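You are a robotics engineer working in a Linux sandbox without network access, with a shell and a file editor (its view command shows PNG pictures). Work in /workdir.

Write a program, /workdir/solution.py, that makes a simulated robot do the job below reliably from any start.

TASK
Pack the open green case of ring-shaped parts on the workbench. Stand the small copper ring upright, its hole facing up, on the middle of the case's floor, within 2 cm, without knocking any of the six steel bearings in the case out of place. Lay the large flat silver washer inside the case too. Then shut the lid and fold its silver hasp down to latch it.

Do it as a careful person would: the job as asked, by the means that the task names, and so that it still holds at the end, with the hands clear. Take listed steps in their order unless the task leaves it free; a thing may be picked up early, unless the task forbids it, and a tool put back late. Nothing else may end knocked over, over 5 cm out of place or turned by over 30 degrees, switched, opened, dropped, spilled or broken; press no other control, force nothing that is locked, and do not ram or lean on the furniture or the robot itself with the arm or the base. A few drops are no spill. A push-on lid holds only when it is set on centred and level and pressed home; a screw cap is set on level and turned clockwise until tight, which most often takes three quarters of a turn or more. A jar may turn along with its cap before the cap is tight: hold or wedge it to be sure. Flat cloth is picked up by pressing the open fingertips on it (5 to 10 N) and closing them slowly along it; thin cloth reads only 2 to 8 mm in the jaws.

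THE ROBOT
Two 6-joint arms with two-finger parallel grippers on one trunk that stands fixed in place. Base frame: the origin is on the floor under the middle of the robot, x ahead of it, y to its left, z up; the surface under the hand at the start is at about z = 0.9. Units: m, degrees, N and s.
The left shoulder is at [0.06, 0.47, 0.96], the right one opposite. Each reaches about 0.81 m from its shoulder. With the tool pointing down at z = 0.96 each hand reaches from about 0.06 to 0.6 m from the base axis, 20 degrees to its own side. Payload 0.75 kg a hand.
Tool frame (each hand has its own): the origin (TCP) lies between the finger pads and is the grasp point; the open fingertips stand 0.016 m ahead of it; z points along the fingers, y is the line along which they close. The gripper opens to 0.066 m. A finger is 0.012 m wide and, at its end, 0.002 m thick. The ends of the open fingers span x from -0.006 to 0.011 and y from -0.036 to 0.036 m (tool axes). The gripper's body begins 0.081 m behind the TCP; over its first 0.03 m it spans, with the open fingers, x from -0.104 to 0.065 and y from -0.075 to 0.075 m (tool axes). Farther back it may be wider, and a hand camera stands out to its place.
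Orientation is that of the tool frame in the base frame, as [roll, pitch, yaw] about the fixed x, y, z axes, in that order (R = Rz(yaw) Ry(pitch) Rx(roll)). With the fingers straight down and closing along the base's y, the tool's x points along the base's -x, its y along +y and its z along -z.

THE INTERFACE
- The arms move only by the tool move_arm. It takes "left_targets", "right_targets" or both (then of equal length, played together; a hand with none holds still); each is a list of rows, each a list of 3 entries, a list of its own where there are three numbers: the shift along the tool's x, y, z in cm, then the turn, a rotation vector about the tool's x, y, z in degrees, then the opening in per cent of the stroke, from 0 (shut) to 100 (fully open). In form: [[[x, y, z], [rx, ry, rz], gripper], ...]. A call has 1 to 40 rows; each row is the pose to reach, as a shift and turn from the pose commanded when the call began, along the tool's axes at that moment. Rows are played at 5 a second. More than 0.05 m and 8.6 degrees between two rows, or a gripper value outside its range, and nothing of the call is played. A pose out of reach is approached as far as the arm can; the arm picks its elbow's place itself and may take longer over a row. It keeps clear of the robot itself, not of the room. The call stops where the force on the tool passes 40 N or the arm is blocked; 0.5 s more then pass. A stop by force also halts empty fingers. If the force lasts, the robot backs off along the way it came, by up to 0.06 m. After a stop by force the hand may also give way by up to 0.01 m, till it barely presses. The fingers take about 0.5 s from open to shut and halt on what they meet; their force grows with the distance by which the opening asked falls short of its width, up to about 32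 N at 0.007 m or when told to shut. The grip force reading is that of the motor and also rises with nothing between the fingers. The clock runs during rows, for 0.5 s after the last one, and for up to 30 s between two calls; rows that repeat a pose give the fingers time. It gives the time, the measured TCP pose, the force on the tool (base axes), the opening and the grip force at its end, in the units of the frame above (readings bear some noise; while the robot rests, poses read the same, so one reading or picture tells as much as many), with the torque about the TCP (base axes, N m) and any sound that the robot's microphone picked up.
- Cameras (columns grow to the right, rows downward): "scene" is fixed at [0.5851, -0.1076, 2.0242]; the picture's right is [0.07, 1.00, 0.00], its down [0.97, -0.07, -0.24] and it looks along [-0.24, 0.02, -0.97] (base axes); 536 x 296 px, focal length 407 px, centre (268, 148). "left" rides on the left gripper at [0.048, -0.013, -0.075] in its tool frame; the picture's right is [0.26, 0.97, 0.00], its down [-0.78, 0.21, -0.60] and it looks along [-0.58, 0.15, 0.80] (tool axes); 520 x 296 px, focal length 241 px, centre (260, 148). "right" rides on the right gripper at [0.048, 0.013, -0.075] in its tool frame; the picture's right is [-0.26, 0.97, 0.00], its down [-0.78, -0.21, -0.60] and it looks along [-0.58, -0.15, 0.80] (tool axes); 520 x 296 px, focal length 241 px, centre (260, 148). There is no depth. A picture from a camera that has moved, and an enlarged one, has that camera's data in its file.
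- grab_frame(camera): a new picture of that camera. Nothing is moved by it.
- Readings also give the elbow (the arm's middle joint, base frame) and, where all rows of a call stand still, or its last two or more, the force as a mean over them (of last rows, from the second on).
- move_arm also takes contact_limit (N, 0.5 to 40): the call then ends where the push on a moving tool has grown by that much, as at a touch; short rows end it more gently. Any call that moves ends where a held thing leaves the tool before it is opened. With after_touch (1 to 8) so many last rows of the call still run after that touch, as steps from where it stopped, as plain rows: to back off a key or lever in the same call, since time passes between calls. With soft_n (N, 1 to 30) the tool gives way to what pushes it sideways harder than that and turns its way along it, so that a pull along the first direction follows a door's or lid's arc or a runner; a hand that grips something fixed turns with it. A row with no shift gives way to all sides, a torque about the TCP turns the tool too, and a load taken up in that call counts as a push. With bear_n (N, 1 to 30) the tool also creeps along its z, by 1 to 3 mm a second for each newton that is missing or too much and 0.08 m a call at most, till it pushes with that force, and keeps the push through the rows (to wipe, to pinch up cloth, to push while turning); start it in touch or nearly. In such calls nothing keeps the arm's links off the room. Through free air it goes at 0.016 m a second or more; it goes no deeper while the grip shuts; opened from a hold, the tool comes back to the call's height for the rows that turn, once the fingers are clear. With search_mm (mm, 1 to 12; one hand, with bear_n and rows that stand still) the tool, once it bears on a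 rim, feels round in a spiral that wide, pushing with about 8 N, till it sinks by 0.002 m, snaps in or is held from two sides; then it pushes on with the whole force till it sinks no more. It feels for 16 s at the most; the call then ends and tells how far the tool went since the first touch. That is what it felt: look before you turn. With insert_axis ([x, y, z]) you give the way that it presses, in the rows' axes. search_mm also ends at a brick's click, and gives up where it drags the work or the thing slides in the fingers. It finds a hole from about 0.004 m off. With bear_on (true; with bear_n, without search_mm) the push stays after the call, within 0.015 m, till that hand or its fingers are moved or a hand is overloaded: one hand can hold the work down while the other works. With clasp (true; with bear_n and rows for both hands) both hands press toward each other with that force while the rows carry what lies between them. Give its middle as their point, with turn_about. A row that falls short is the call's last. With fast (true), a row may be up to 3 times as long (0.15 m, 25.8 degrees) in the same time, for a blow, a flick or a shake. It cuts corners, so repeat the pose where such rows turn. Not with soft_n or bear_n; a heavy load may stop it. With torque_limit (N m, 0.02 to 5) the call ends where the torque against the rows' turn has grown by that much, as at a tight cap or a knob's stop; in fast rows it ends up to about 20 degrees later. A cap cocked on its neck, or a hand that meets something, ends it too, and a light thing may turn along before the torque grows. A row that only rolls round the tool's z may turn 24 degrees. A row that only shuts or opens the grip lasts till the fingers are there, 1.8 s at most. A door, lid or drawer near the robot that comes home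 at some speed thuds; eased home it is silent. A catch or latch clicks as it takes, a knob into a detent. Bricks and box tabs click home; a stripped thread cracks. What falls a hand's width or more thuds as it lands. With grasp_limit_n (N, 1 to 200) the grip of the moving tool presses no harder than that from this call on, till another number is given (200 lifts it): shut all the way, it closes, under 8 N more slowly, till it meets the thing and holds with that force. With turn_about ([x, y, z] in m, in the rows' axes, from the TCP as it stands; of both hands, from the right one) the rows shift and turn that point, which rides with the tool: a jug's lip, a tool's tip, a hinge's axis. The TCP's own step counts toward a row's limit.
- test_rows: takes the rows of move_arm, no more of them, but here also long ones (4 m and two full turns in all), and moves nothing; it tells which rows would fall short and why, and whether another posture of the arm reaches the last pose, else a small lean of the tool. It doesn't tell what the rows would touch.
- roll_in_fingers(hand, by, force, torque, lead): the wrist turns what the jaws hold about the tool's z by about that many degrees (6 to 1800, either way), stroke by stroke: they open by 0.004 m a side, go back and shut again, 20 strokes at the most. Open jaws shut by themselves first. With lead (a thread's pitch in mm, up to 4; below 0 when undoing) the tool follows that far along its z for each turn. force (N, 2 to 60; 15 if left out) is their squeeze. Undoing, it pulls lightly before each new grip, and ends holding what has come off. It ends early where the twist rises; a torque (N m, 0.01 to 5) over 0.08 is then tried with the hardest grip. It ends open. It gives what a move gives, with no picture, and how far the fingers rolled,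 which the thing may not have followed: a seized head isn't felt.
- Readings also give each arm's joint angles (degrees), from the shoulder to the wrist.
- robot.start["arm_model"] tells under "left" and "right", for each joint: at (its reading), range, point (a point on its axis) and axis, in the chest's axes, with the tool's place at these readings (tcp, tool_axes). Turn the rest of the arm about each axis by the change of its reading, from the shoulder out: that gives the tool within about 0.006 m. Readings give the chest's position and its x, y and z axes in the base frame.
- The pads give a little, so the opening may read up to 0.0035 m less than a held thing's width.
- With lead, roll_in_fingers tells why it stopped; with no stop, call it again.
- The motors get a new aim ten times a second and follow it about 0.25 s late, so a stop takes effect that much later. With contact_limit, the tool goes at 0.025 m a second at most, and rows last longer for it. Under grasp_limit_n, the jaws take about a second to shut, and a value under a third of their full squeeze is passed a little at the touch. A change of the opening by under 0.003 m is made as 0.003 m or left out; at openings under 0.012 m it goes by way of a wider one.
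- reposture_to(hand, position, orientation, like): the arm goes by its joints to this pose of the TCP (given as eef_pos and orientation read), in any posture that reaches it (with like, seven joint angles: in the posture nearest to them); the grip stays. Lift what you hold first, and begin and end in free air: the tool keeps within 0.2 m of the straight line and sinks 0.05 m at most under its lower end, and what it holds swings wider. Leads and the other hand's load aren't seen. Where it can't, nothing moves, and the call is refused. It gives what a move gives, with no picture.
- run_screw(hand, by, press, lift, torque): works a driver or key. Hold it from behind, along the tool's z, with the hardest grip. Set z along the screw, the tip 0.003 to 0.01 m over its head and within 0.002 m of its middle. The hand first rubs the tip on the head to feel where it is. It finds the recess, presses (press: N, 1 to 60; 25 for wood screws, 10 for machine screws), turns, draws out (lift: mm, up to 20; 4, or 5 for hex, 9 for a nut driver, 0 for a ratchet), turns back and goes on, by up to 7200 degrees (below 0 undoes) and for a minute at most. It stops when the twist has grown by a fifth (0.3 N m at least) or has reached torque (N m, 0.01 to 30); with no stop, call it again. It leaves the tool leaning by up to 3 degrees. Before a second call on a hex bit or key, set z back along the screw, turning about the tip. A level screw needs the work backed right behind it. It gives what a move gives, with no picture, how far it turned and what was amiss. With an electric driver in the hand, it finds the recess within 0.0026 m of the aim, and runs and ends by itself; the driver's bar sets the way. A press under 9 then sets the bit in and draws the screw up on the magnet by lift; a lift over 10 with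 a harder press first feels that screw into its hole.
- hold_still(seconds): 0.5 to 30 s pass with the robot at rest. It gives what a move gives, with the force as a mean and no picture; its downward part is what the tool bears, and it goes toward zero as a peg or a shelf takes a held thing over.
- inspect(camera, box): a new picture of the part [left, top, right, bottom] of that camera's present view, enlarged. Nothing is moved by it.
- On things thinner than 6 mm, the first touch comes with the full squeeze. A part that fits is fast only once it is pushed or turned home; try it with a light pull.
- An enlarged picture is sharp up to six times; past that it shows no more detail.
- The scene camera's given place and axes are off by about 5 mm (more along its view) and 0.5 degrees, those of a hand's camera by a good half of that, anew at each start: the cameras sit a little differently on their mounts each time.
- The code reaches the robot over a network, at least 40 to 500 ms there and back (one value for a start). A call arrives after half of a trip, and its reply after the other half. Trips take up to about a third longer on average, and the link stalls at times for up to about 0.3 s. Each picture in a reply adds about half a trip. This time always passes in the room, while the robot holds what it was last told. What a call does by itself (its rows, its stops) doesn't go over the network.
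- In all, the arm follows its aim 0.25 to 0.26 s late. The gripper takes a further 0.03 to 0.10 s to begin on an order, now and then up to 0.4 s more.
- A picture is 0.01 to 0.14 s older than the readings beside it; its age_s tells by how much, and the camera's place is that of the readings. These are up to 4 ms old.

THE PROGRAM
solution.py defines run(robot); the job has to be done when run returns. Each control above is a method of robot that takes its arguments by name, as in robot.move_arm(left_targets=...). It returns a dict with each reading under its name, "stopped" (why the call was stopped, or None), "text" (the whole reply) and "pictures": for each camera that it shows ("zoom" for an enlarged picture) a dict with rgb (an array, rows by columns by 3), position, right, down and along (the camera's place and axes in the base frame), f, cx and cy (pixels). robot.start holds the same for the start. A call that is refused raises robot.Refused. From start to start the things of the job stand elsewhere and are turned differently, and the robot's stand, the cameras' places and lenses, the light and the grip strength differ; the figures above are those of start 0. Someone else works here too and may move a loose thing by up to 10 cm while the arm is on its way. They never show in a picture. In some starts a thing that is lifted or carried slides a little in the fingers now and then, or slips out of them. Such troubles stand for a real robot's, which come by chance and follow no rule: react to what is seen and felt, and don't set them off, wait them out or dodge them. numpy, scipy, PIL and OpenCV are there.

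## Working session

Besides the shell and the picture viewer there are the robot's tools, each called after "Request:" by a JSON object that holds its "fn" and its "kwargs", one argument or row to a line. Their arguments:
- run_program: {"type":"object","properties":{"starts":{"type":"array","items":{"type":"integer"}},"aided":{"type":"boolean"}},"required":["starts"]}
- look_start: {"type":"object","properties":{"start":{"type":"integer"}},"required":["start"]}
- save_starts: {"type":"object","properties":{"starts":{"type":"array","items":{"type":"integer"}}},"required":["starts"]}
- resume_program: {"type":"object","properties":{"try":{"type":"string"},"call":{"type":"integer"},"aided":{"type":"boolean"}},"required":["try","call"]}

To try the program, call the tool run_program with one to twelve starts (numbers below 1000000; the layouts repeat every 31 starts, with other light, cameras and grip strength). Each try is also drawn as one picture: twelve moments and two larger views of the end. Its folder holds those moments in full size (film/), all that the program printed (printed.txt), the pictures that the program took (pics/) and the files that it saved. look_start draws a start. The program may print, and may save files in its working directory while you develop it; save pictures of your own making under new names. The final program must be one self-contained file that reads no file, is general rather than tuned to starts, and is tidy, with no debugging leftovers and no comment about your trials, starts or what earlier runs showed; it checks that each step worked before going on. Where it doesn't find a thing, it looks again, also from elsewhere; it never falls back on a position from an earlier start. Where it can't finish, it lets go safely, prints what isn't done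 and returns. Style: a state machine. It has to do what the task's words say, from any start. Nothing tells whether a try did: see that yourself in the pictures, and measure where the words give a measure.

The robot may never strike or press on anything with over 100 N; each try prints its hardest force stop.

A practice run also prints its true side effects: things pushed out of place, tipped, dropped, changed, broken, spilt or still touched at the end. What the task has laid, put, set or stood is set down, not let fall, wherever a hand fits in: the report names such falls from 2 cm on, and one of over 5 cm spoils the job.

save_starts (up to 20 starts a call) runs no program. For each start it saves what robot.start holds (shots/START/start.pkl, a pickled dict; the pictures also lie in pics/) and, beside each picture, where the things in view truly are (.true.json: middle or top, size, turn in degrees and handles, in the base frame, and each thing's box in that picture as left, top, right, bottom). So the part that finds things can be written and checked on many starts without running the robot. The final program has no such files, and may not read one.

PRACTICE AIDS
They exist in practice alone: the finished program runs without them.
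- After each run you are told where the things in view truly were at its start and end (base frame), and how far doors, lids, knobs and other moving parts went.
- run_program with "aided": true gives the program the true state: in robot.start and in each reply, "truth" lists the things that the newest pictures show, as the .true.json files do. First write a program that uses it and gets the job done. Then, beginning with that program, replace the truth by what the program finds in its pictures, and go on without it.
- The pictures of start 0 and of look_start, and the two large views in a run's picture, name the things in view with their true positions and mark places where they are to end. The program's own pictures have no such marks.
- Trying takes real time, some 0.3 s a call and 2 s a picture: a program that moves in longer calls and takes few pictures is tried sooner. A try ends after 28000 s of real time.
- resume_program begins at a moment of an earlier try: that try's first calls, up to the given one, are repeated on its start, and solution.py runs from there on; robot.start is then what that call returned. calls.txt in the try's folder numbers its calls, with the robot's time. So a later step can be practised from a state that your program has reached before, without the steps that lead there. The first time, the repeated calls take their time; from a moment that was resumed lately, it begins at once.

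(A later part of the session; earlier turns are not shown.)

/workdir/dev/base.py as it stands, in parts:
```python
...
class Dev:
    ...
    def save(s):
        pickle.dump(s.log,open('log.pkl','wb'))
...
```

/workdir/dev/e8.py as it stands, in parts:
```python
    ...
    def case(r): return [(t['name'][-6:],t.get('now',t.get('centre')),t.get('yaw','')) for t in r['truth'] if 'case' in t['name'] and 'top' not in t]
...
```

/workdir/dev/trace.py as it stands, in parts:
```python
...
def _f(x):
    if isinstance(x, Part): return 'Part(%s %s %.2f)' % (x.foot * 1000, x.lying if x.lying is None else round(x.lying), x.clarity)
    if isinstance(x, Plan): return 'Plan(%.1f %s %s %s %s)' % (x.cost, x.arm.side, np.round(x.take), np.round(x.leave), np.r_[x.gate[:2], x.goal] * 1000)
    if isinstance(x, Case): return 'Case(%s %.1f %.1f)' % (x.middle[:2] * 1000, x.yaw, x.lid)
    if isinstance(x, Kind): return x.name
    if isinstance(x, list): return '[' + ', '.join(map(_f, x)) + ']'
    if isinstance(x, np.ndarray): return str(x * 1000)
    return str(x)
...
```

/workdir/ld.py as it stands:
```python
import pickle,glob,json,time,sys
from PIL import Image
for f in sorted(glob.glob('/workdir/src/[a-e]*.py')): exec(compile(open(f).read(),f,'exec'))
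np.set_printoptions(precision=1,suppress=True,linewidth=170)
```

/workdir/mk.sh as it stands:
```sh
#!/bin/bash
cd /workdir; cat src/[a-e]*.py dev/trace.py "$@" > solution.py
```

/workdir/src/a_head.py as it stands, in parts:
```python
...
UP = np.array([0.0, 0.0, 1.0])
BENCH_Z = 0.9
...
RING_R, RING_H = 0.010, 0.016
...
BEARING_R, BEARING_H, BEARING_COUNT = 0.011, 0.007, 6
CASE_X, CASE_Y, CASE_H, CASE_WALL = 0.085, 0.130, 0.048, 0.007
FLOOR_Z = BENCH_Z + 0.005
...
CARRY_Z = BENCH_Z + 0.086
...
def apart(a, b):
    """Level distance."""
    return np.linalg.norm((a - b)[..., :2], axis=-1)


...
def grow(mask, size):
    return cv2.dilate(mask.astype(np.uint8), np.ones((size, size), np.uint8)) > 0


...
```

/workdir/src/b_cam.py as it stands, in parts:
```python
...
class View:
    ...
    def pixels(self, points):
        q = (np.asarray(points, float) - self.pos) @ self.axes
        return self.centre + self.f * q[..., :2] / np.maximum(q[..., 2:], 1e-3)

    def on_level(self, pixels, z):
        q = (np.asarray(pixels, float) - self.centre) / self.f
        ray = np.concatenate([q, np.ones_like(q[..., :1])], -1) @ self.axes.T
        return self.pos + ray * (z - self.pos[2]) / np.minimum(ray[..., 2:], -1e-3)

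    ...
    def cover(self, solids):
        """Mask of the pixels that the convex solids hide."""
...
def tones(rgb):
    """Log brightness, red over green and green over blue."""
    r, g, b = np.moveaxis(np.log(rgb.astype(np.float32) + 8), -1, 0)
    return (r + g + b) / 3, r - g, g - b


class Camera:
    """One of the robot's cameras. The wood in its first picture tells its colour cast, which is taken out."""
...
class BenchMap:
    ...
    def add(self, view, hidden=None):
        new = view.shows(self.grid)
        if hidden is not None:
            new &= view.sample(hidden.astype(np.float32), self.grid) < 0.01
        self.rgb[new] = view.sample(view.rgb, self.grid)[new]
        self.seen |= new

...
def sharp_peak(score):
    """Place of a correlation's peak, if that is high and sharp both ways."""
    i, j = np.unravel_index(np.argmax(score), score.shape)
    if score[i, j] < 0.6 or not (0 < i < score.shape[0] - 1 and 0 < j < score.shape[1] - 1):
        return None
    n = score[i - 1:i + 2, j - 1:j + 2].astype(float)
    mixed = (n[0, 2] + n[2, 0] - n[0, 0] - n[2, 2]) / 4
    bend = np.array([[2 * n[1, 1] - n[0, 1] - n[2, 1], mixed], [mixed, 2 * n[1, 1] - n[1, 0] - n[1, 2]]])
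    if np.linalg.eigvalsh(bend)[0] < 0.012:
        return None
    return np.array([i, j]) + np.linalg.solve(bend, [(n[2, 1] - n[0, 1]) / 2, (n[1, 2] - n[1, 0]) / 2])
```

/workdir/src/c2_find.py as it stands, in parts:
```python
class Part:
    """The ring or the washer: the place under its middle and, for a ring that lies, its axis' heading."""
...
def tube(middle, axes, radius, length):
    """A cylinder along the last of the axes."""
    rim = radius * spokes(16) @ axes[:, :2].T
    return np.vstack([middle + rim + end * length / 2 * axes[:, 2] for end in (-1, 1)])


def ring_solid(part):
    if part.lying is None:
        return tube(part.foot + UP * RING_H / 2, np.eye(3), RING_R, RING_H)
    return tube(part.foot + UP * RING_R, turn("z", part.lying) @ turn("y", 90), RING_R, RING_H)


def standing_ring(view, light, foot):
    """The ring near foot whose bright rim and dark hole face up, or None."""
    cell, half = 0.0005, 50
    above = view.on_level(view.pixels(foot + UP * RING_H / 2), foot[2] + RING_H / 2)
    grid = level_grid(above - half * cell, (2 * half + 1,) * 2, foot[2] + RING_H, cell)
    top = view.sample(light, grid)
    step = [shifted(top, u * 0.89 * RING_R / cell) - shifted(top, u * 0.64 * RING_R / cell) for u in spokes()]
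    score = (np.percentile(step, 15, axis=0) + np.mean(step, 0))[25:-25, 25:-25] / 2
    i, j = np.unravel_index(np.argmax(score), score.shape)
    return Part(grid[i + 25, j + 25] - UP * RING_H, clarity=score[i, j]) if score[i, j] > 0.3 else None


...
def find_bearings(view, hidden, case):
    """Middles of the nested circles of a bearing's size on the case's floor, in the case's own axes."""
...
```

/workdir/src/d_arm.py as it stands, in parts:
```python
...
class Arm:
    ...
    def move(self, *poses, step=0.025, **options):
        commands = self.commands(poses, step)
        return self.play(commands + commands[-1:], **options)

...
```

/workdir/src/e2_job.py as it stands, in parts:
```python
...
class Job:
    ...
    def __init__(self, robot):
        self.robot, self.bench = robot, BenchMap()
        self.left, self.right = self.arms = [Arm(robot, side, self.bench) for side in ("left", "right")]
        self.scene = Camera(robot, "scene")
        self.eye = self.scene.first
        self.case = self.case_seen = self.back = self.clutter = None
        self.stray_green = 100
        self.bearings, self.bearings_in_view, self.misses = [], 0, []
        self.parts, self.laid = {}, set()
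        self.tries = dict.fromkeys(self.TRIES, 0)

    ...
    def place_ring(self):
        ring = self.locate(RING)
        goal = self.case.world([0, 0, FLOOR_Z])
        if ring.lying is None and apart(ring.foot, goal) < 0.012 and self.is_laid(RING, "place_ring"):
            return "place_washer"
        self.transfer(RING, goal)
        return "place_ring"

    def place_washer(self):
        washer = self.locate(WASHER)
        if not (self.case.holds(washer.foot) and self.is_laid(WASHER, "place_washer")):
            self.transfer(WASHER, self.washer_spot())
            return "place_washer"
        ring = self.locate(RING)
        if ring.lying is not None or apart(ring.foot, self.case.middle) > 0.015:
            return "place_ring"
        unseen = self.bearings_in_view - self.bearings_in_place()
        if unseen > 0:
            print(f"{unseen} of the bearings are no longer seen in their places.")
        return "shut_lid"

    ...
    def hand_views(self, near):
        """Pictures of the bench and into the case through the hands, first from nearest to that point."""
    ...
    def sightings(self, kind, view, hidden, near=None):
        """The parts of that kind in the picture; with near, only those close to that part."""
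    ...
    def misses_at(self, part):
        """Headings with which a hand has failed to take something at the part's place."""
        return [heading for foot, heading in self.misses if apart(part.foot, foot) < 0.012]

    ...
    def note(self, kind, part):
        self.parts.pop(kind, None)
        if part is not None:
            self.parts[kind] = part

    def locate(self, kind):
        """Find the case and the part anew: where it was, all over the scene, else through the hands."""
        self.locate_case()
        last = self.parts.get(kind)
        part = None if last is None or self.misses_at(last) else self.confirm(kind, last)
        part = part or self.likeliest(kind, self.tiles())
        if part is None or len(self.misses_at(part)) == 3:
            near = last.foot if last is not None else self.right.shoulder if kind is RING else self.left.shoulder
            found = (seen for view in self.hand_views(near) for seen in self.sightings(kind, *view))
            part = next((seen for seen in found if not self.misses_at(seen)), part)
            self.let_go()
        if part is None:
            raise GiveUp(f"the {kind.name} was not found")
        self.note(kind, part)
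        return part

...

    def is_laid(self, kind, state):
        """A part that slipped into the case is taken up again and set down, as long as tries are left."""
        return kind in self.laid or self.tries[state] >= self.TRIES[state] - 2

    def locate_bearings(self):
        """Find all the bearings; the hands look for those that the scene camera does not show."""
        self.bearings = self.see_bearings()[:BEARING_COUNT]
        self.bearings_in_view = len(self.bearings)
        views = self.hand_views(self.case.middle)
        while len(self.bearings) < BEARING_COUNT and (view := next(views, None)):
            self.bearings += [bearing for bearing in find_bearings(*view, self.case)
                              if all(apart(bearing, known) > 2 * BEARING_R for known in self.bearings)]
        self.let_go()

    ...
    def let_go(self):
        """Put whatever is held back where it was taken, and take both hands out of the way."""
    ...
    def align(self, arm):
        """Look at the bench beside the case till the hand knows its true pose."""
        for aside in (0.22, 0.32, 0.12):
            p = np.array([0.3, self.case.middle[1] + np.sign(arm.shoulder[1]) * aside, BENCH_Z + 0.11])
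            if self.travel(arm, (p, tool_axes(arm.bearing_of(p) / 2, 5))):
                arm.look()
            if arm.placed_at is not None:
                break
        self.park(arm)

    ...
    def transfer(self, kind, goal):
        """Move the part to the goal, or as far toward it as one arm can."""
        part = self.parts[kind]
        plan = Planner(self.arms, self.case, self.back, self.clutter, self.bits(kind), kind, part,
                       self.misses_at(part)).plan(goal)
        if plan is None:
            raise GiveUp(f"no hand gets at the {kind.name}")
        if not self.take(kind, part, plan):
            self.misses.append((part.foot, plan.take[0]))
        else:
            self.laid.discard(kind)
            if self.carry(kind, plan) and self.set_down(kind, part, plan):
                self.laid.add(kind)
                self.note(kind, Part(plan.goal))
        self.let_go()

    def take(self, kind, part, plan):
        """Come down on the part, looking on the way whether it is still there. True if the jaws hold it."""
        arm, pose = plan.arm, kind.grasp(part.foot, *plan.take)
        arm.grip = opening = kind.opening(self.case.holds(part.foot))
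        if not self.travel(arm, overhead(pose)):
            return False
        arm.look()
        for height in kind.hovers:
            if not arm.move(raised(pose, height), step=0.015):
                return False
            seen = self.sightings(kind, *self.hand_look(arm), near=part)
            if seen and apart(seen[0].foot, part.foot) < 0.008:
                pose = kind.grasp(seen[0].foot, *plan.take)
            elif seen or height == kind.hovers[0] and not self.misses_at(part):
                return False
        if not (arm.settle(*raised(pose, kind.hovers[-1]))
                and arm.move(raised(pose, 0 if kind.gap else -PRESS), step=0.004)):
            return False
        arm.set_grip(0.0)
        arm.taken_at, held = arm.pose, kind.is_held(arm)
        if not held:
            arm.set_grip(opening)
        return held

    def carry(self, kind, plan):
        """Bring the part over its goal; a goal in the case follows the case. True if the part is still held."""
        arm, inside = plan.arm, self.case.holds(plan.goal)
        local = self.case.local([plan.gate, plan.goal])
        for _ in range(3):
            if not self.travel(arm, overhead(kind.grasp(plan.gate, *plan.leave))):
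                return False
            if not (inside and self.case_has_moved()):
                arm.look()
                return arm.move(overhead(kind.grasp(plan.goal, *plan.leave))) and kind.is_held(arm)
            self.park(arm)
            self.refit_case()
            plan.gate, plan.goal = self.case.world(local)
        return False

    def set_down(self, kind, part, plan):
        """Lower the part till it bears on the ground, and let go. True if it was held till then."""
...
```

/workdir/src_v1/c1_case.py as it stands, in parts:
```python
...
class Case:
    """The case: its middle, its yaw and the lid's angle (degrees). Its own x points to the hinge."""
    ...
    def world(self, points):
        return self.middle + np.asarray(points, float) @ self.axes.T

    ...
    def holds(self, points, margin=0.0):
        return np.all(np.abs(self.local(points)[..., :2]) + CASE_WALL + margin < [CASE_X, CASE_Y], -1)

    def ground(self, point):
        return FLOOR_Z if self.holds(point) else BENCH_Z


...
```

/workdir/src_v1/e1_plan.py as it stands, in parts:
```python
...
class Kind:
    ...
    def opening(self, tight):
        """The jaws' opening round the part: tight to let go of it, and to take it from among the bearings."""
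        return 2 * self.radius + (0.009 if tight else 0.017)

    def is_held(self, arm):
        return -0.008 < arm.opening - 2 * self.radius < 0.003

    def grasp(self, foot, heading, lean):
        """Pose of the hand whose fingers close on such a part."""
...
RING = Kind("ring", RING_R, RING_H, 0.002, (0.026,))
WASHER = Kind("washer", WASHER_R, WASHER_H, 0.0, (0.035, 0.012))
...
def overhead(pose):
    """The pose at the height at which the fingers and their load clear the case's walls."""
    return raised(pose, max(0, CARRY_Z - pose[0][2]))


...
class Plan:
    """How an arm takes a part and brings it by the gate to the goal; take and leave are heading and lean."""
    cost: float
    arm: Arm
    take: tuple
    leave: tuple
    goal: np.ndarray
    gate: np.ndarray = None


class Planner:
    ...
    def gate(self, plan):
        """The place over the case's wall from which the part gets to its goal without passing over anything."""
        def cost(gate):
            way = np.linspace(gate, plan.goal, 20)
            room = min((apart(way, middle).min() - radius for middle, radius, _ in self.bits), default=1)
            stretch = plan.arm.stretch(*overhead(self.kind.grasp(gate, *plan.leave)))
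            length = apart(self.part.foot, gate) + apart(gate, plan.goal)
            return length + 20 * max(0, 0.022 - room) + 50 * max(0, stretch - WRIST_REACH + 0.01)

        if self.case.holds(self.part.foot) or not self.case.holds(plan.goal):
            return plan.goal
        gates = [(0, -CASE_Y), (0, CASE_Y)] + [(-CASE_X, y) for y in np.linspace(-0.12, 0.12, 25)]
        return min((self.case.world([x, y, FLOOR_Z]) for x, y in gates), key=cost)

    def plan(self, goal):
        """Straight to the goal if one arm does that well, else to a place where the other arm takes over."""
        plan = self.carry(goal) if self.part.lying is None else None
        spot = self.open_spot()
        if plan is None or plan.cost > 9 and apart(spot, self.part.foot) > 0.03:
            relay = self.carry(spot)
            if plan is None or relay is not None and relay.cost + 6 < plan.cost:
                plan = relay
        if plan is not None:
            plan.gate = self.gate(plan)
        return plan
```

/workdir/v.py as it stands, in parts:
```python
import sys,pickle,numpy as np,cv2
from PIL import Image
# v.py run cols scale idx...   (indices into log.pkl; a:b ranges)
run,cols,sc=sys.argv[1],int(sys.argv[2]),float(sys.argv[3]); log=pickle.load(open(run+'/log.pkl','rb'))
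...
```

View /workdir/my/a.png

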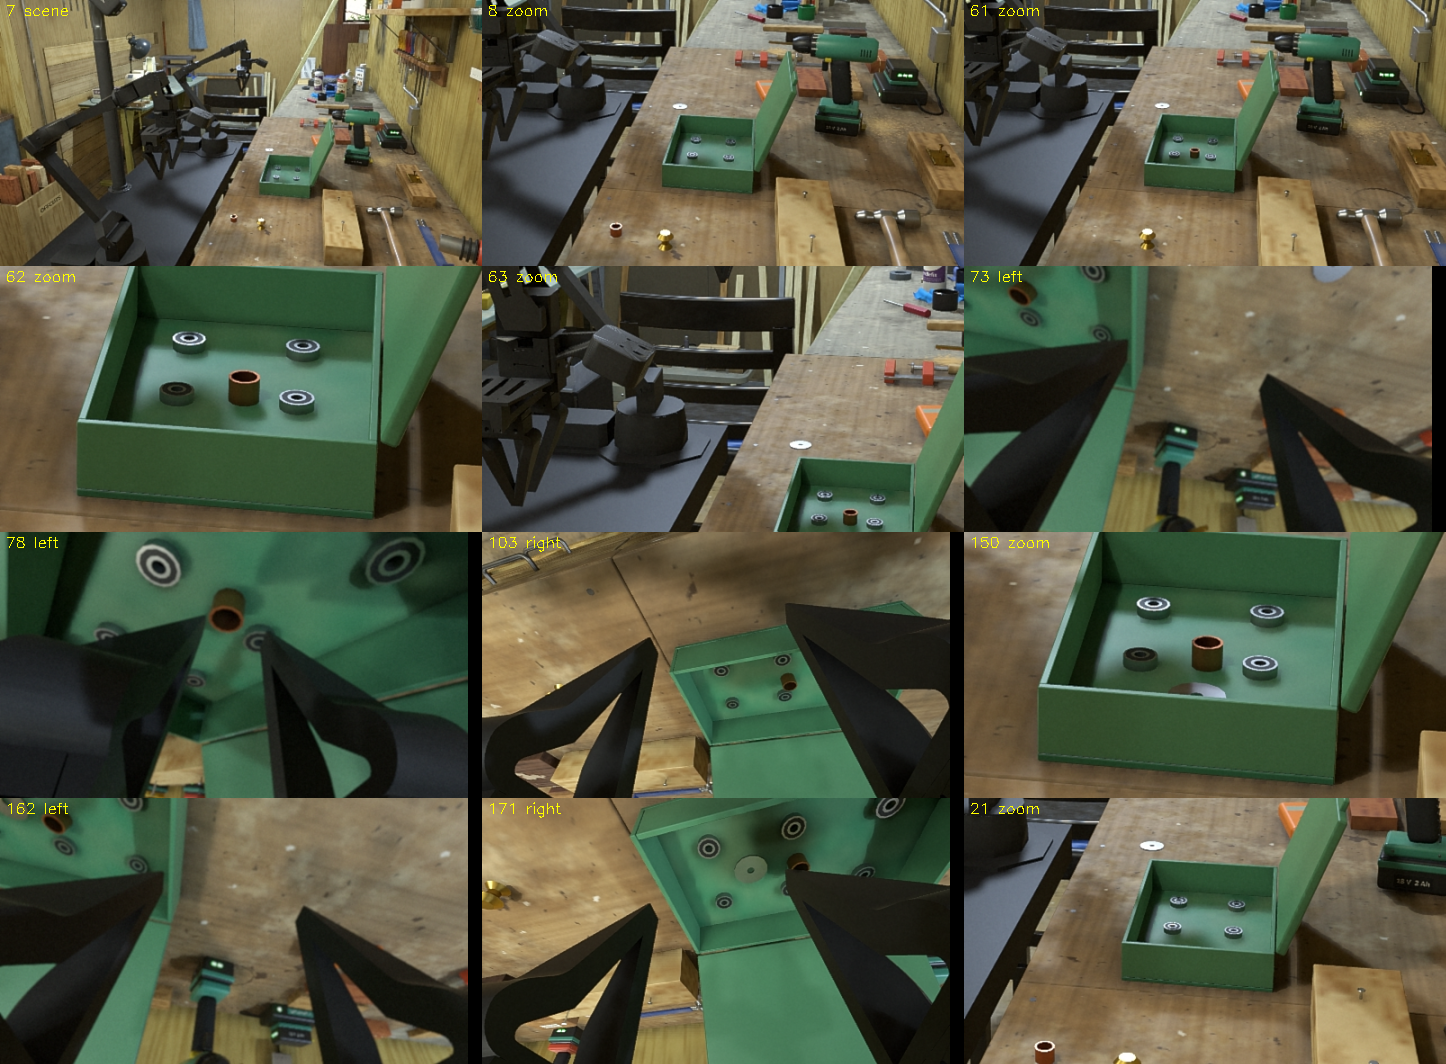

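```bash
cd /workdir && cat > t_r1.py <<'E'
from ld import *
log=pickle.load(open('runs/041_start123456/log.pkl','rb'))
class R: pass
r=R(); r.start=log[0][2]; cam=Camera(r,'scene'); case=Case(.4613,.0447,-1,107.6)
out=[]
for i in (62,64,82,150,152,153,63):
    view=cam.view(log[i][2]['pictures']['zoom']); hidden=np.zeros(view.rgb.shape[:2],bool)
    light, red, yellow = tones(cv2.GaussianBlur(view.rgb, (0, 0), 0.6))
    wood = ~hidden & (red > 0) & (yellow > 0.05)
    redder = red - (np.median(red[wood]) if wood.mean() > 0.1 else 0.15)
    copper = (redder > 0.2) & (yellow < 1.6 * red) & ~hidden
    per_mm = 0.001 * view.f / (view.pos[2] - BENCH_Z)
    count, labels, stats, centres = cv2.connectedComponentsWithStats(grow(copper, 3 + 2 * int(per_mm)).astype(np.uint8))
    uv=view.pixels([.461,.05,.913]).astype(int)
    print(i,'wood',np.median(red[wood]),view.f,per_mm)
    for label in range(1,count):
        if np.linalg.norm(centres[label]-uv)>40: continue
        foot = view.on_level(centres[label], BENCH_Z + RING_H / 2)
        foot = view.on_level(centres[label], case.ground(foot) + RING_H / 2) - UP * RING_H / 2
        width = 2 * RING_R * view.f / np.linalg.norm(view.pos - foot)
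        patch = copper & (labels == label)
        ring=standing_ring(view,light,foot)
        print('  ',stats[label],width,foot*1000,None if ring is None else (ring.foot*1000,ring.clarity,np.mean(grow(view.cover([ring_solid(ring)]), 3 + int(width / 8))[patch])))
    c=view.rgb.copy(); m=c.copy(); m[copper]=(255,0,255)
    f=lambda a:cv2.resize(cv2.getRectSubPix(a,(70,70),tuple(map(float,uv))),None,fx=3,fy=3,interpolation=cv2.INTER_NEAREST)
    out.append(np.vstack([f(c),f(m)]))
Image.fromarray(np.hstack(out)).save('my/a.png')
E
python t_r1.py
```

```text
62 wood 0.18632984 2407.2 4.045714285714285
   [252 113  39  23 775] 34.31220347276336 [459.4  64.5 905. ] None
64 wood 0.15624952 1114.5 1.8731092436974788
   [402  12  15   8 112] 15.883644445308423 [459.9  64.7 905. ] None
82 wood 0.08455753 1114.5 1.8731092436974788
   [401 269  17  11 165] 15.90895757751811 [459.8  62.2 905. ] (array([460.3,  49.7, 905. ]), np.float32(0.56356376), np.float64(1.0))
150 wood 0.18924189 2407.2 4.045714285714285
   [251 112  39  24 794] 34.304499455395245 [457.3  64.7 905. ] None
152 wood 0.15634584 1114.5 1.8731092436974788
   [400  12  16   8 120] 15.882522133131012 [458.   64.7 905. ] (array([458. ,  52.2, 905. ]), np.float32(0.32715407), np.float64(1.0))
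153 wood 0.1244545 1114.5 1.8731092436974788
63 wood 0.08388138 1114.5 1.8731092436974788
   [401 269  17  11 164] 15.905222160065469 [459.5  62.6 905. ] (array([461. ,  50.1, 905. ]), np.float32(0.48319584), np.float64(1.0))
```

View /workdir/my/a.png

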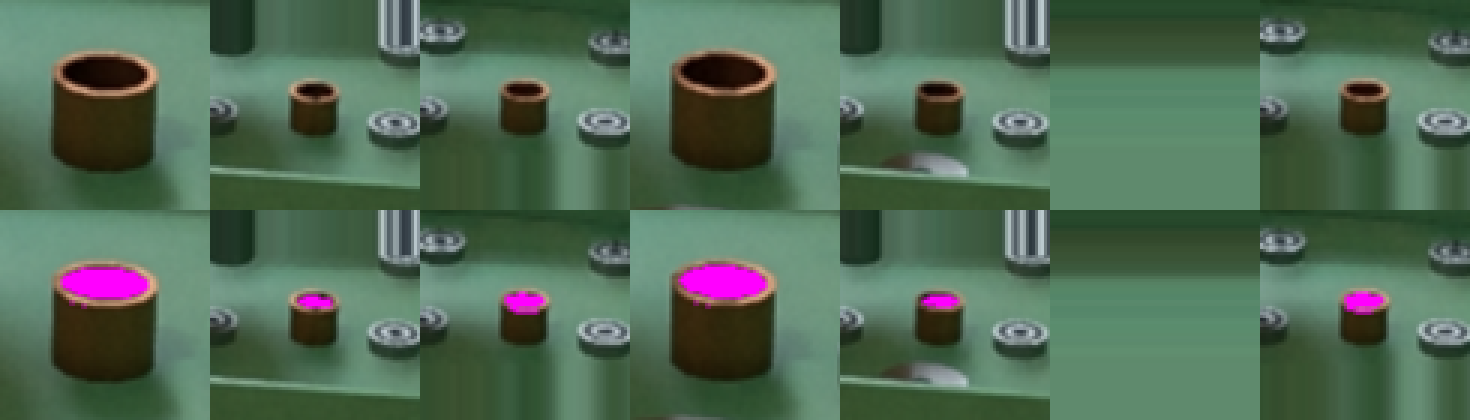

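```bash
cd /workdir && grep " look " runs/041_start123456/trace.txt | cut -c1-120 | head -40; for s in 73205 ; do grep " look \|find_bear" runs/040_start$s/trace.txt | cut -c1-140 | head -20; done;  grep " look \|find_bear\|sightings ring" runs/041_start161803/trace.txt | cut -c1-150 | head -40; python v.py runs/041_start123456 3 0.9 12 13 17 18 23 147; grep "ferrule" runs/041_start161803/trace.txt | tail -8; grep -h "plan \|find_case" runs/041_start161803/trace.txt | head -6
```

```text
12 t10 look left False [0. 0. 0.] [0. 0. 0.] mount True
14 t13 look left False [0. 0. 0.] [0. 0. 0.] mount True
16 t16 look left False [0. 0. 0.] [0. 0. 0.] mount True
19 t23 look right True [11.4 -5.7  2.9] [-0.4 -3.9  3.1] mount True
23 t32 look left False [0. 0. 0.] [0. 0. 0.] mount True
28 t40 look right True [11.1 -9.2 -5.1] [-1.  -4.7  3.1] mount True
30 t42 look right True [10.7 -9.6 -3.9] [-1.1 -4.6  3.4] mount True
36 t52 look right True [ 8.5 -4.5  0.1] [ 0.6 -4.6  2.9] mount True
46 t70 look left True [15.8 -9.9 -1.4] [ 2.4 -1.  -0.6] mount True
48 t72 look left False [ 15.3 -10.1  -1.7] [ 2.4 -1.  -0.9] mount True
54 t79 look left True [ 15.2 -10.7  -1.7] [ 2.7 -0.9 -0.5] mount True
69 t99 look left False [ 14.6 -10.3  -0.7] [ 2.7 -0.5 -0. ] mount True
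71 t101 look left True [ 16.6 -10.6   0.7] [ 2.9 -1.9  0.8] mount True
73 t105 look left True [14.4 -8.2 -5. ] [ 5.2 -2.4  0.9] mount True
76 t113 look left False [ 11.6 -10.8  -7.7] [ 5.3 -2.1  0.2] mount True
78 t115 look left False [ 11.  -11.   -7.6] [ 5.2 -2.1 -0.1] mount True
88 t127 look left False [15.3 -8.9 -4. ] [ 5.  -2.9  1.3] mount True
90 t130 look left True [ 15.1 -10.9  -0.2] [ 3.1 -2.4  0.8] mount True
92 t133 look left True [13.7 -8.2 -4.9] [ 5.2 -2.5  0.9] mount True
94 t135 look left False [14.8 -6.4 -6.9] [ 5.4 -2.7  0.6] mount True
96 t139 look left False [  8.2 -10.3  -8.4] [ 5.2 -0.2  0.7] mount True
98 t141 look left False [ 8.8 -8.1 -8. ] [ 5.5 -0.4  0.8] mount True
101 t148 look right True [ 8.8 -3.3  6.2] [ 0.1 -3.3  1.7] mount True
103 t151 look right True [10.9 -3.9  3.4] [ 0.5 -2.7  1.2] mount True
108 t159 look left True [ 9.1 -9.  -2.9] [ 4.8  0.9 -0.3] mount True
110 t161 look left True [ 8.6 -9.9 -2.6] [ 4.4  0.8 -0.9] mount True
112 t163 look left True [  7.6 -10.8  -2.3] [ 4.2  0.9 -1.1] mount True
121 t176 look left True [11.3 -8.3 -1.9] [ 4.8  0.2 -0.3] mount True
123 t178 look left True [10.6 -9.2 -2.3] [ 4.6  0.3 -0.8] mount True
125 t180 look left True [10.2 -9.7 -2. ] [ 4.4  0.4 -1.2] mount True
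132 t190 look left True [  9.8 -10.2  -7.4] [ 2.9 -1.  -1. ] mount True
147 t213 look right True [ 9.4 -3.3  6.7] [ 0.3 -3.1  1.7] mount True
158 t225 look left False [14.1 -9.8  0.3] [ 2.7 -1.5  0.7] mount True
160 t227 look left True [ 15.5 -10.9   0.2] [ 3.1 -2.   0.8] mount True
162 t230 look left True [13.8 -7.5 -5.3] [ 5.2 -2.4  0.7] mount True
164 t233 look left False [14.7 -7.1 -6.8] [ 5.3 -2.6  0.6] mount True
166 t236 look left False [ 8.4 -5.6 -6.7] [ 5.3 -0.2  0.6] mount True
168 t238 look left False [ 8.9 -4.5 -5.6] [ 5.6 -0.3  0.7] mount True
171 t246 look right True [ 9.3 -3.1  6.7] [ 0.2 -3.1  1.7] mount True
173 t248 look right True [11.4 -4.1  3.6] [ 0.6 -2.7  1.2] mount True
12 t13 look left True [  2.1 -25.8  -6.1] [ 2.9 -1.9 -1.2] mount True
15 t20 look right True [ 0.1 -6.  -3.6] [-1.  -4.9  2.6] mount True
17 t24 find_bearings [[33, -10], [-39, -10], [-42, 71], [35, 70]]
19 t29 look left False [  3.9 -27.7  -5.5] [ 2.6 -2.4 -0.2] mount True
19 t29 find_bearings [[-37, 63], [35, 64]]
21 t31 look left True [  2.3 -18.3  -9. ] [ 2.4 -2.6  0.9] mount True
21 t31 find_bearings [[-42, -8], [-42, 70], [32, -83], [31, -5], [27, 71]]
23 t35 look left True [ -1.7 -24.6  -4.5] [ 2.2 -1.1 -0.5] mount True
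23 t35 find_bearings [[29, 65]]
25 t38 look left False [ -0.9 -23.9  -5.4] [ 2.2 -1.3 -0.7] mount True
25 t38 find_bearings []
27 t41 look left True [ -5.1 -33.7 -10.8] [ 3.2  0.3 -0.4] mount True
27 t41 find_bearings []
29 t44 look left True [ -4.  -30.2  -9.7] [ 2.9  0.4 -0.4] mount True
29 t44 find_bearings []
32 t52 look right True [ -6.7 -12.7  -1.7] [ 0.3 -5.1  1.7] mount True
32 t52 find_bearings [[-42, -8], [-39, -85], [34, -83]]
37 t62 look right True [-1.1 -8.9 -2.8] [-2.3 -3.5  2.6] mount True
39 t64 look right True [-1.7 -8.9 -2.3] [-2.  -3.4  3.3] mount True
45 t74 look right True [-3.8 -9.4 -1.4] [-0.5 -4.2  2.5] mount True
9 t10 look left True [ 9.6 18.7 -7.8] [ 2.7 -3.1  1.3] mount True
10 t14 sightings ring []
10 t14 sightings ring []
10 t14 sightings ring [Part([ 320.2 -230.9  900. ] None 0.48)]
10 t14 sightings ring []
11 t14 sightings ring [Part([ 319.8 -230.2  900. ] None 0.86)]
14 t19 look left True [ 8.7 14.2 -5.2] [ 3.6 -1.8 -0.8] mount True
17 t26 look right True [ 7.7 28.7 -4.4] [ 0.4 -4.4  3.6] mount True
19 t30 find_bearings [[32, -2], [-41, -1], [-41, -78], [31, -79]]
21 t34 look left True [ 6.1 17.2 -3.9] [ 2.7 -2.7  0.3] mount True
21 t34 find_bearings [[-42, 74], [32, -85], [31, 73], [30, -5]]
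24 t38 sightings ring [Part([ 319.8 -230.2  900. ] None 0.89)]
26 t42 look right True [ 3.8 29.7 -8.4] [-3.3 -3.5  2.8] mount True
28 t44 look right True [ 2.1 30.2 -7.3] [-3.6 -3.5  3.3] mount True
28 t44 sightings ring [Part([ 319.  -230.8  900. ] None 1.55)]
37 t55 look right False [ 1.9 35.4 -3.7] [-2.7 -4.2  2.6] mount True
45 t69 sightings ring [Part([450.7  55.5 905. ] None 1.23)]
49 t73 look left True [ 5.8 10.8 -4.6] [ 3.8 -0.6 -1.2] mount True
51 t75 look left True [ 5.5 10.1 -4.1] [ 3.6 -0.5 -1.6] mount True
53 t77 look left True [ 5.1  9.8 -3.5] [ 3.4 -0.4 -1.9] mount True
59 t86 look left True [ 1.3 13.6 -7.7] [ 4.2 -0.1 -1.2] mount True
69 t99 sightings ring [Part([449.2  55.4 905. ] None 1.35)]
70 t99 find_bearings [[-6, -23], [-42, 7], [32, 5], [-43, -71], [30, -75]]
72 t99 find_bearings [[-6, -23], [-41, 7], [32, 5], [-43, -71], [31, -75]]
74 t99 sightings ring [Part([449.3  55.4 905. ] None 1.36)]
79 t109 sightings ring [Part([449.2  55.5 905. ] None 1.33)]
87 t130 find_bearings [[-7, -30], [-4, -75]]
94 t144 look left True [10.8 15.3 -4.1] [ 2.4 -3.7 -0.5] mount True
100 t156 look left True [ 4.1 13.9 -9.2] [ 3.  -1.9 -1.9] mount True
103 t161 look left True [10.9 15.6 -4.1] [ 2.5 -3.6 -0.5] mount True
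108 t174 look left True [ 4.5 13.7 -9.3] [ 3.  -1.8 -2. ] mount True
   = truth 5 copper ferrule ([314, -258, 908], '', 0)
   = truth 33 copper ferrule ([312, -258, 908], '', 0)
   = truth 34 copper ferrule ([310, -257, 972], '', 0)
   = truth 35 copper ferrule ([449, -95, 967], '', 1)
   = truth 38 copper ferrule ([446, 33, 963], '', 1)
   = truth 39 copper ferrule ([448, 34, 921], '', 1)
   = truth 40 copper ferrule ([449, 37, 913], '', 0)
   = truth 63 copper ferrule ([448, 38, 913], '', 0)
7 t3 find_case None
9 t10 find_case Case([453.4  70.8] 0.4 111.1)
23 t38 find_case Case([453.4  63.6] 1.3 108.6)
24 t38 plan Plan(6.7 right [75 35] [75 35] [456.3 -66.3 453.4  63.6 905. ])
44 t69 find_case Case([454.   63.7] 1.3 108.1)
46 t69 find_case Case([454.1  63.7] 1.4 107.9)
```

View /workdir/my/a.png

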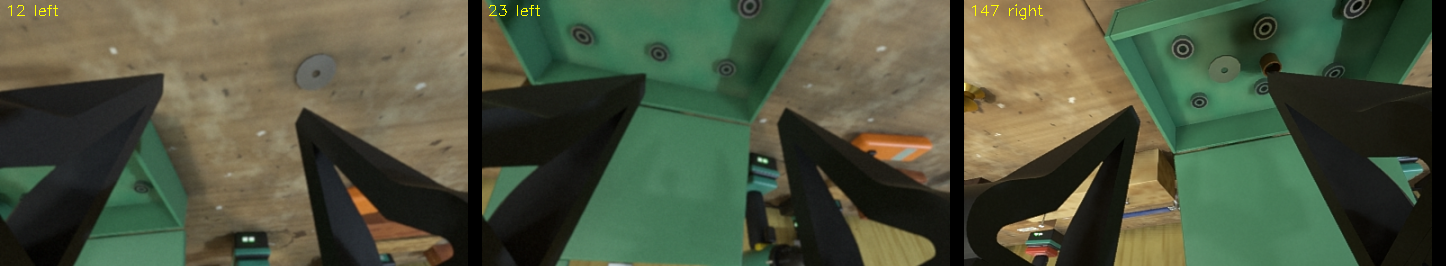

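```bash
cd /workdir && cp -r src src_v2 && python - <<'E'
def sub(path, old, new):
    s=open(path).read(); assert s.count(old)==1,(path,old,s.count(old)); open(path,'w').write(s.replace(old,new))
sub('src/c2_find.py','cell, half = 0.0005, 50','cell, half = 0.0005, 62')
J='src/e2_job.py'; P='src/e1_plan.py'
sub(J,'self.parts, self.laid = {}, set()','self.parts, self.slipped = {}, set()')
sub(J,''' < 0.012 and self.is_laid(RING, "place_ring"):''',''' < 0.012:''')
sub(J,'''        washer = self.locate(WASHER)
        if not (self.case.holds(washer.foot) and self.is_laid(WASHER, "place_washer")):
''','''        """A washer that slipped and fell in by the wall is taken up again and laid, as long as tries are left."""
        washer = self.locate(WASHER)
        choosy = WASHER in self.slipped and self.tries["place_washer"] < self.TRIES["place_washer"] - 2
        if not self.case.holds(washer.foot, 0.045 if choosy else 0.0):
''')
sub(J,'''    def is_laid(self, kind, state):
        """A part that slipped into the case is taken up again and set down, as long as tries are left."""
        return kind in self.laid or self.tries[state] >= self.TRIES[state] - 2

''','')
sub(J,'''            found = (seen for view in self.hand_views(near) for seen in self.sightings(kind, *view))
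            part = next((seen for seen in found if not self.misses_at(seen)), part)
''','''            for seen in (seen for view in self.hand_views(near) for seen in self.sightings(kind, *view)):
                part = seen
                if not self.misses_at(seen):
                    break
''')
sub(J,'''            self.bearings += [bearing for bearing in find_bearings(*view, self.case)
                              if all(apart(bearing, known) > 2 * BEARING_R for known in self.bearings)]
''','''            found = find_bearings(*view, self.case)
            gaps = [known - seen for seen in found for known in self.bearings if apart(seen, known) < 3 * BEARING_R]
            shift = np.median(gaps, 0) if gaps else 0
            self.bearings += [seen + shift for seen in found
                              if all(apart(seen + shift, known) > 2 * BEARING_R for known in self.bearings)]
''')
sub(J,'for aside in (0.22, 0.32, 0.12):','for aside in (0.22, 0.12, 0.32, 0.0):')
sub(J,'''        else:
            self.laid.discard(kind)
            if self.carry(kind, plan) and self.set_down(kind, part, plan):
                self.laid.add(kind)
                self.note(kind, Part(plan.goal))
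        self.let_go()
''','''        elif self.carry(kind, plan) and self.set_down(kind, part, plan):
            self.slipped.discard(kind)
            self.note(kind, Part(plan.goal))
        elif not kind.is_held(plan.arm):
            self.slipped.add(kind)
            print(f"The {kind.name} slipped out of the fingers.")
        self.let_go()
''')
sub(J,'''        arm.grip = opening = kind.opening(self.case.holds(part.foot))
''','''        arm.grip = opening = kind.opening(self.case.holds(part.foot))
        missed_before = bool(self.misses_at(part))
''')
sub(J,'''            if seen and apart(seen[0].foot, part.foot) < 0.008:
                pose = kind.grasp(seen[0].foot, *plan.take)
            elif seen or height == kind.hovers[0] and not self.misses_at(part):
''','''            if seen and (missed_before or apart(seen[0].foot, part.foot) < 0.008):
                pose = kind.grasp(seen[0].foot, *plan.take)
            elif not missed_before and (seen or height == kind.hovers[0]):
''')
sub(J,'"""Bring the part over its goal; a goal','"""Bring the part low over its goal; a goal')
sub(J,'''                return arm.move(overhead(kind.grasp(plan.goal, *plan.leave))) and kind.is_held(arm)
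''','''                way = np.linspace(plan.goal, plan.gate, len(plan.lifts)) + np.outer(plan.lifts, UP)
                poses = [kind.grasp(foot, *plan.leave) for foot in way[::-1]]
                return arm.move(*poses, step=0.015) and kind.is_held(arm)
''')
sub(P,'''    """How an arm takes a part and brings it by the gate to the goal; take and leave are heading and lean."""
''','''    """How an arm takes a part and brings it by the gate to the goal.

    take and leave are heading and lean; lifts are the part's heights at even steps from the goal back to the gate.
    """
''')
sub(P,'''    gate: np.ndarray = None
''','''    gate: np.ndarray = None
    lifts: list = None
''')
sub(P,'''"""The place over the case's wall from which''','''"""The place outside the case's wall from which''')
sub(P,'''        gates = [(0, -CASE_Y), (0, CASE_Y)] + [(-CASE_X, y) for y in np.linspace(-0.12, 0.12, 25)]
        return min((self.case.world([x, y, FLOOR_Z]) for x, y in gates), key=cost)
''','''        front, side = CASE_X + self.kind.radius, CASE_Y + self.kind.radius
        gates = [(0, -side), (0, side)] + [(-front, y) for y in np.linspace(-0.14, 0.14, 29)]
        return min((self.case.world([x, y, FLOOR_Z]) for x, y in gates), key=cost)

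    def lifts(self, plan):
        """The least heights at which the hand and its load keep clear of things, from the goal back to the gate."""
        p, R = self.kind.grasp(plan.goal, *plan.leave)
        load = tube(plan.goal + UP * self.kind.height / 2, np.eye(3), self.kind.radius, self.kind.height)
        points = np.vstack([p + self.clouds["leave"] @ R.T, load])

        def room(shift):
            return min(off(points + shift).min() for off in (self.off_walls, self.off_lid, self.off_small_things))

        lifts, lift = [], 0.018
        for shift in np.linspace(np.zeros(3), plan.gate - plan.goal, int(apart(plan.gate, plan.goal) / 0.012) + 1):
            while p[2] + lift < CARRY_Z and room(shift + lift * UP) < 0.014:
                lift += 0.003
            lifts.append(lift)
        return lifts
''')
sub(P,'''            plan.gate = self.gate(plan)
''','''            plan.gate = self.gate(plan)
            plan.lifts = self.lifts(plan)
''')
sub('dev/trace.py',"np.r_[x.gate[:2], x.goal] * 1000)","str(np.r_[x.gate[:2], x.goal] * 1000) + ' lifts ' + str(np.round(np.array(x.lifts) * 1000).astype(int)))")
E
cat t_plan.py | head -50; python t_r1.py | grep -v wood
```

```text
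exec(open('ld.py').read())
for s in range(31):
    st=pickle.load(open(f'shots/{s}/start.pkl','rb')); b=BenchMap(); v=View.of(st['pictures']['scene']); rb=type('R',(),{'start':st}); arms=[Arm(rb,x,b) for x in('left','right')]
    T={}
    for f in glob.glob(f'shots/{s}/pics/*.true.json'):
        d=json.load(open(f)); d=d if isinstance(d,list) else [x for x in d.values() if isinstance(x,list)][0]
        for t in d:
            if 'centre' in t: T[t['name']]=t
    y0=T['bearing case hasp']['centre'][1] if 'bearing case hasp' in T else T['bearing case']['centre'][1]; c=Case(0.45,y0,0,110); clutter=(apart(b.grid,np.array([0.4,y0-0.33,0]))<0.015)
    bits=[(c.world([x,y,0]),BEARING_R,FLOOR_Z+BEARING_H) for x in(-0.04,0.035) for y in(-0.08,0,0.08)]; out=f'{s} y0={y0}'
    t=time.time()
    for kind,name,goal in((RING,'copper ferrule',c.world([0,0,FLOOR_Z])),(WASHER,'fender washer',c.world([-0.002,0.05,FLOOR_Z]))):
        if name not in T: out+=' | ?'; continue
        part=Part(T[name]['centre'][:2]+[0.9]); out+=f' | {part.foot[:2].round(2).tolist()}'
        for _ in range(2):
            p=Planner(arms,c,0.55,clutter,bits+([(c.middle,RING_R,FLOOR_Z+RING_H)] if kind is WASHER else []),kind,part,[]).plan(goal)
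            if p is None: out+=' NONE'; break
            out+=f' {p.arm.side[0]} {p.cost:.1f} {p.take} {p.leave[0]} g{np.round(c.local(p.gate)[:2]*1000).astype(int).tolist()}'
            if p.goal is goal: break
            out+=f' via {p.goal[:2].round(2).tolist()}'; part=Part(p.goal)
    print(out,'%.1fs'%(time.time()-t))
   [252 113  39  23 775] 34.31220347276336 [459.4  64.5 905. ] (array([460.9,  48. , 905. ]), np.float32(1.7077394), np.float64(1.0))
   [402  12  15   8 112] 15.883644445308423 [459.9  64.7 905. ] (array([460.9,  48.7, 905. ]), np.float32(0.7243167), np.float64(1.0))
   [401 269  17  11 165] 15.90895757751811 [459.8  62.2 905. ] (array([460.3,  48.7, 905. ]), np.float32(0.6733786), np.float64(1.0))
   [251 112  39  24 794] 34.304499455395245 [457.3  64.7 905. ] (array([458.3,  48.2, 905. ]), np.float32(1.6346171), np.float64(1.0))
   [400  12  16   8 120] 15.882522133131012 [458.   64.7 905. ] (array([458. ,  48.7, 905. ]), np.float32(0.70527065), np.float64(1.0))
   [401 269  17  11 164] 15.905222160065469 [459.5  62.6 905. ] (array([460.5,  48.1, 905. ]), np.float32(0.66041625), np.float64(1.0))
```

```bash
cd /workdir && python - <<'E'
def sub(path, old, new):
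    s=open(path).read(); assert s.count(old)==1,(path,old,s.count(old)); open(path,'w').write(s.replace(old,new))
sub('src/e2_job.py','''                part = seen
                if not self.misses_at(seen):
                    break
''','''                if not self.misses_at(seen):
                    part = seen
                    break
                part = part or seen
''')
sub('t_plan.py',"astype(int).tolist()}'\n","astype(int).tolist()} L{np.round(np.array(p.lifts)*1000).astype(int).tolist()}'\n")
E
python t_plan.py | cut -c1-260
```

```text
0 y0=0.05 | ? | [0.54, 0.24] l 13.7 (135, -25) 90 g[0, 148] L[18, 18, 21, 21, 57, 57, 57, 57, 57] 0.5s
1 y0=-0.05 | ? | [0.54, 0.24] l 8.3 (180, -25) 90 g[0, 148] L[18, 18, 21, 21, 57, 57, 57, 57, 57] 0.2s
2 y0=0.05 | [0.41, -0.13] r 4.4 (45, 35) 75 g[0, -140] L[18, 18, 21, 21, 21, 21, 24, 33, 54, 57, 57, 57] | [0.52, 0.22] l 10.5 (120, -25) 90 g[0, 148] L[18, 18, 21, 21, 57, 57, 57, 57, 57] 0.8s
3 y0=0.1 | [0.46, -0.08] r 0.5 (45, 18) 60 g[-150, -120] L[18] via [0.3, -0.02] l 0.6 (300, 18) 345 g[-95, -90] L[18, 18, 21, 21, 21, 30, 54, 57, 57, 57, 57] | [0.37, 0.44] l 0.4 (0, 0) 270 g[0, 148] L[18, 18, 21, 21, 57, 57, 57, 57, 57] 1.0s
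4 y0=0.15 | ? | [0.34, 0.33] l 0.3 (330, 0) 270 g[0, 148] L[18, 18, 21, 21, 57, 57, 57, 57, 57] 0.4s
5 y0=0.05 | [0.55, -0.21] r 7.9 (180, -25) 165 g[-150, -70] L[18] via [0.3, -0.02] l 1.0 (300, 18) 345 g[-95, -70] L[18, 18, 21, 21, 24, 39, 57, 57, 57, 57] | [0.31, 0.26] l 0.7 (315, 10) 270 g[0, 148] L[18, 18, 21, 21, 57, 57, 57, 57, 57] 1.0s
6 y0=-0.05 | [0.35, -0.27] r 1.0 (30, 18) 15 g[0, -140] L[18, 18, 18, 18, 18, 18, 24, 39, 54, 57, 57, 57] | [0.49, 0.2] l 3.8 (300, 25) 270 g[0, 148] L[18, 18, 21, 21, 57, 57, 57, 57, 57] 0.5s
7 y0=0.05 | ? | [0.45, 0.24] l 0.7 (300, 10) 270 g[0, 148] L[18, 18, 21, 21, 57, 57, 57, 57, 57] 0.3s
8 y0=0.05 | [0.39, -0.21] r 4.5 (15, 35) 75 g[0, -140] L[18, 18, 21, 21, 21, 21, 24, 33, 54, 57, 57, 57] | [0.35, 0.29] l 0.7 (330, 10) 270 g[0, 148] L[18, 18, 21, 21, 57, 57, 57, 57, 57] 0.6s
9 y0=0.05 | [0.34, -0.24] r 4.4 (45, 35) 75 g[0, -140] L[18, 18, 21, 21, 21, 21, 24, 33, 54, 57, 57, 57] | [0.32, 0.36] l 0.7 (330, 10) 270 g[0, 148] L[18, 18, 21, 21, 57, 57, 57, 57, 57] 0.5s
10 y0=0.05 | [0.4, -0.23] r 5.0 (315, 35) 75 g[0, -140] L[18, 18, 21, 21, 21, 21, 24, 33, 54, 57, 57, 57] | [0.33, 0.27] l 0.7 (330, 10) 270 g[0, 148] L[18, 18, 21, 21, 57, 57, 57, 57, 57] 0.5s
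11 y0=-0.05 | [0.52, -0.26] r 3.4 (180, -25) 180 g[0, -140] L[18, 18, 18, 18, 18, 18, 21, 39, 54, 57, 57, 57] | [0.42, 0.32] l 3.6 (300, -25) 90 g[0, 148] L[18, 18, 21, 21, 57, 57, 57, 57, 57] 0.5s
12 y0=0.05 | ? | [0.56, 0.31] l 13.5 (180, -25) 90 g[0, 148] L[18, 18, 21, 21, 57, 57, 57, 57, 57] 0.5s
13 y0=0.05 | [0.35, -0.28] r 4.4 (30, 35) 75 g[0, -140] L[18, 18, 21, 21, 21, 21, 24, 33, 54, 57, 57, 57] | [0.48, 0.32] l 1.6 (300, 18) 270 g[0, 148] L[18, 18, 21, 21, 57, 57, 57, 57, 57] 0.5s
14 y0=0.05 | ? | [0.35, 0.35] l 0.7 (330, 10) 270 g[0, 148] L[18, 18, 21, 21, 57, 57, 57, 57, 57] 0.3s
15 y0=0.05 | [0.38, -0.21] r 4.5 (15, 35) 75 g[0, -140] L[18, 18, 21, 21, 21, 21, 24, 33, 54, 57, 57, 57] | [0.46, 0.36] l 0.8 (300, 10) 270 g[0, 148] L[18, 18, 21, 21, 57, 57, 57, 57, 57] 0.6s
16 y0=0.1 | [0.45, -0.22] r 0.5 (30, 10) 60 g[-150, -120] L[18] via [0.3, -0.02] l 0.6 (300, 18) 345 g[-95, -90] L[18, 18, 21, 21, 21, 30, 54, 57, 57, 57, 57] | [0.52, 0.27] l 9.1 (135, -25) 90 g[0, 148] L[18, 18, 21, 21, 57, 57, 57, 57, 57] 1.3s
17 y0=-0.05 | ? | [0.5, 0.25] l 4.1 (225, -25) 90 g[0, 148] L[18, 18, 21, 21, 57, 57, 57, 57, 57] 0.2s
18 y0=0.1 | ? | [0.54, 0.39] l 9.5 (195, -25) 90 g[0, 148] L[18, 18, 21, 21, 57, 57, 57, 57, 57] 0.6s
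19 y0=0.1 | [0.36, -0.22] r 0.3 (0, 10) 60 g[-150, -120] L[18] via [0.3, -0.02] l 0.6 (300, 18) 345 g[-95, -90] L[18, 18, 21, 21, 21, 30, 54, 57, 57, 57, 57] | [0.51, 0.39] l 3.3 (210, -25) 90 g[0, 148] L[18, 18, 21, 21, 57, 57, 57, 57, 57] 1.1s
20 y0=0.05 | [0.34, -0.29] r 4.4 (30, 35) 75 g[0, -140] L[18, 18, 21, 21, 21, 21, 24, 33, 54, 57, 57, 57] | [0.42, 0.22] l 0.8 (285, 10) 270 g[0, 148] L[18, 18, 21, 21, 57, 57, 57, 57, 57] 0.5s
21 y0=0.05 | ? | [0.38, 0.3] l 0.7 (330, 10) 270 g[0, 148] L[18, 18, 21, 21, 57, 57, 57, 57, 57] 0.3s
22 y0=0.05 | ? | [0.46, 0.34] l 0.7 (315, 10) 270 g[0, 148] L[18, 18, 21, 21, 57, 57, 57, 57, 57] 0.3s
23 y0=0.1 | ? | [0.31, 0.38] l 0.4 (345, 0) 270 g[0, 148] L[18, 18, 21, 21, 57, 57, 57, 57, 57] 0.3s
24 y0=-0.05 | [0.5, -0.28] r 3.0 (150, -15) 195 g[0, -140] L[18, 18, 18, 18, 18, 18, 21, 39, 54, 57, 57, 57] | [0.34, 0.24] l 3.6 (315, -25) 90 g[0, 148] L[18, 18, 21, 21, 57, 57, 57, 57, 57] 0.5s
25 y0=0.05 | [0.38, -0.18] r 4.4 (45, 35) 75 g[0, -140] L[18, 18, 21, 21, 21, 21, 24, 33, 54, 57, 57, 57] | [0.31, 0.31] l 0.7 (330, 10) 270 g[0, 148] L[18, 18, 21, 21, 57, 57, 57, 57, 57] 0.5s
26 y0=0.05 | [0.33, -0.17] r 4.4 (45, 35) 75 g[0, -140] L[18, 18, 21, 21, 21, 21, 24, 33, 54, 57, 57, 57] | [0.42, 0.31] l 0.7 (330, 10) 270 g[0, 148] L[18, 18, 21, 21, 57, 57, 57, 57, 57] 0.5s
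27 y0=0.05 | ? | [0.44, 0.29] l 0.7 (330, 10) 270 g[0, 148] L[18, 18, 21, 21, 57, 57, 57, 57, 57] 0.3s
28 y0=0.05 | [0.42, -0.23] r 5.2 (300, 35) 75 g[0, -140] L[18, 18, 21, 21, 21, 21, 24, 33, 54, 57, 57, 57] | [0.38, 0.4] l 0.7 (345, 10) 270 g[0, 148] L[18, 18, 21, 21, 57, 57, 57, 57, 57] 0.5s
29 y0=0.1 | [0.39, -0.11] r 0.2 (45, 10) 60 g[-150, -120] L[18] via [0.3, -0.02] l 0.6 (300, 18) 345 g[-95, -90] L[18, 18, 21, 21, 21, 30, 54, 57, 57, 57, 57] | [0.43, 0.36] l 0.4 (330, 0) 270 g[0, 148] L[18, 18, 21, 21, 57, 57, 57, 57, 57] 1.1s
30 y0=0.05 | ? | [0.43, 0.39] l 0.7 (345, 10) 270 g[0, 148] L[18, 18, 21, 21, 57, 57, 57, 57, 57] 0.4s
```

```bash
cd /workdir && ./mk.sh && python -c "import ast;ast.parse(open('solution.py').read())"; python -c "
for n in (123456,345678,161803,310000,310001,310002,310003,310005,310006,310011,310012,310016): print(n,n%31,end='; ')"
```

```text
123456 14; 345678 28; 161803 14; 310000 0; 310001 1; 310002 2; 310003 3; 310005 5; 310006 6; 310011 11; 310012 12; 310016 16; 
```

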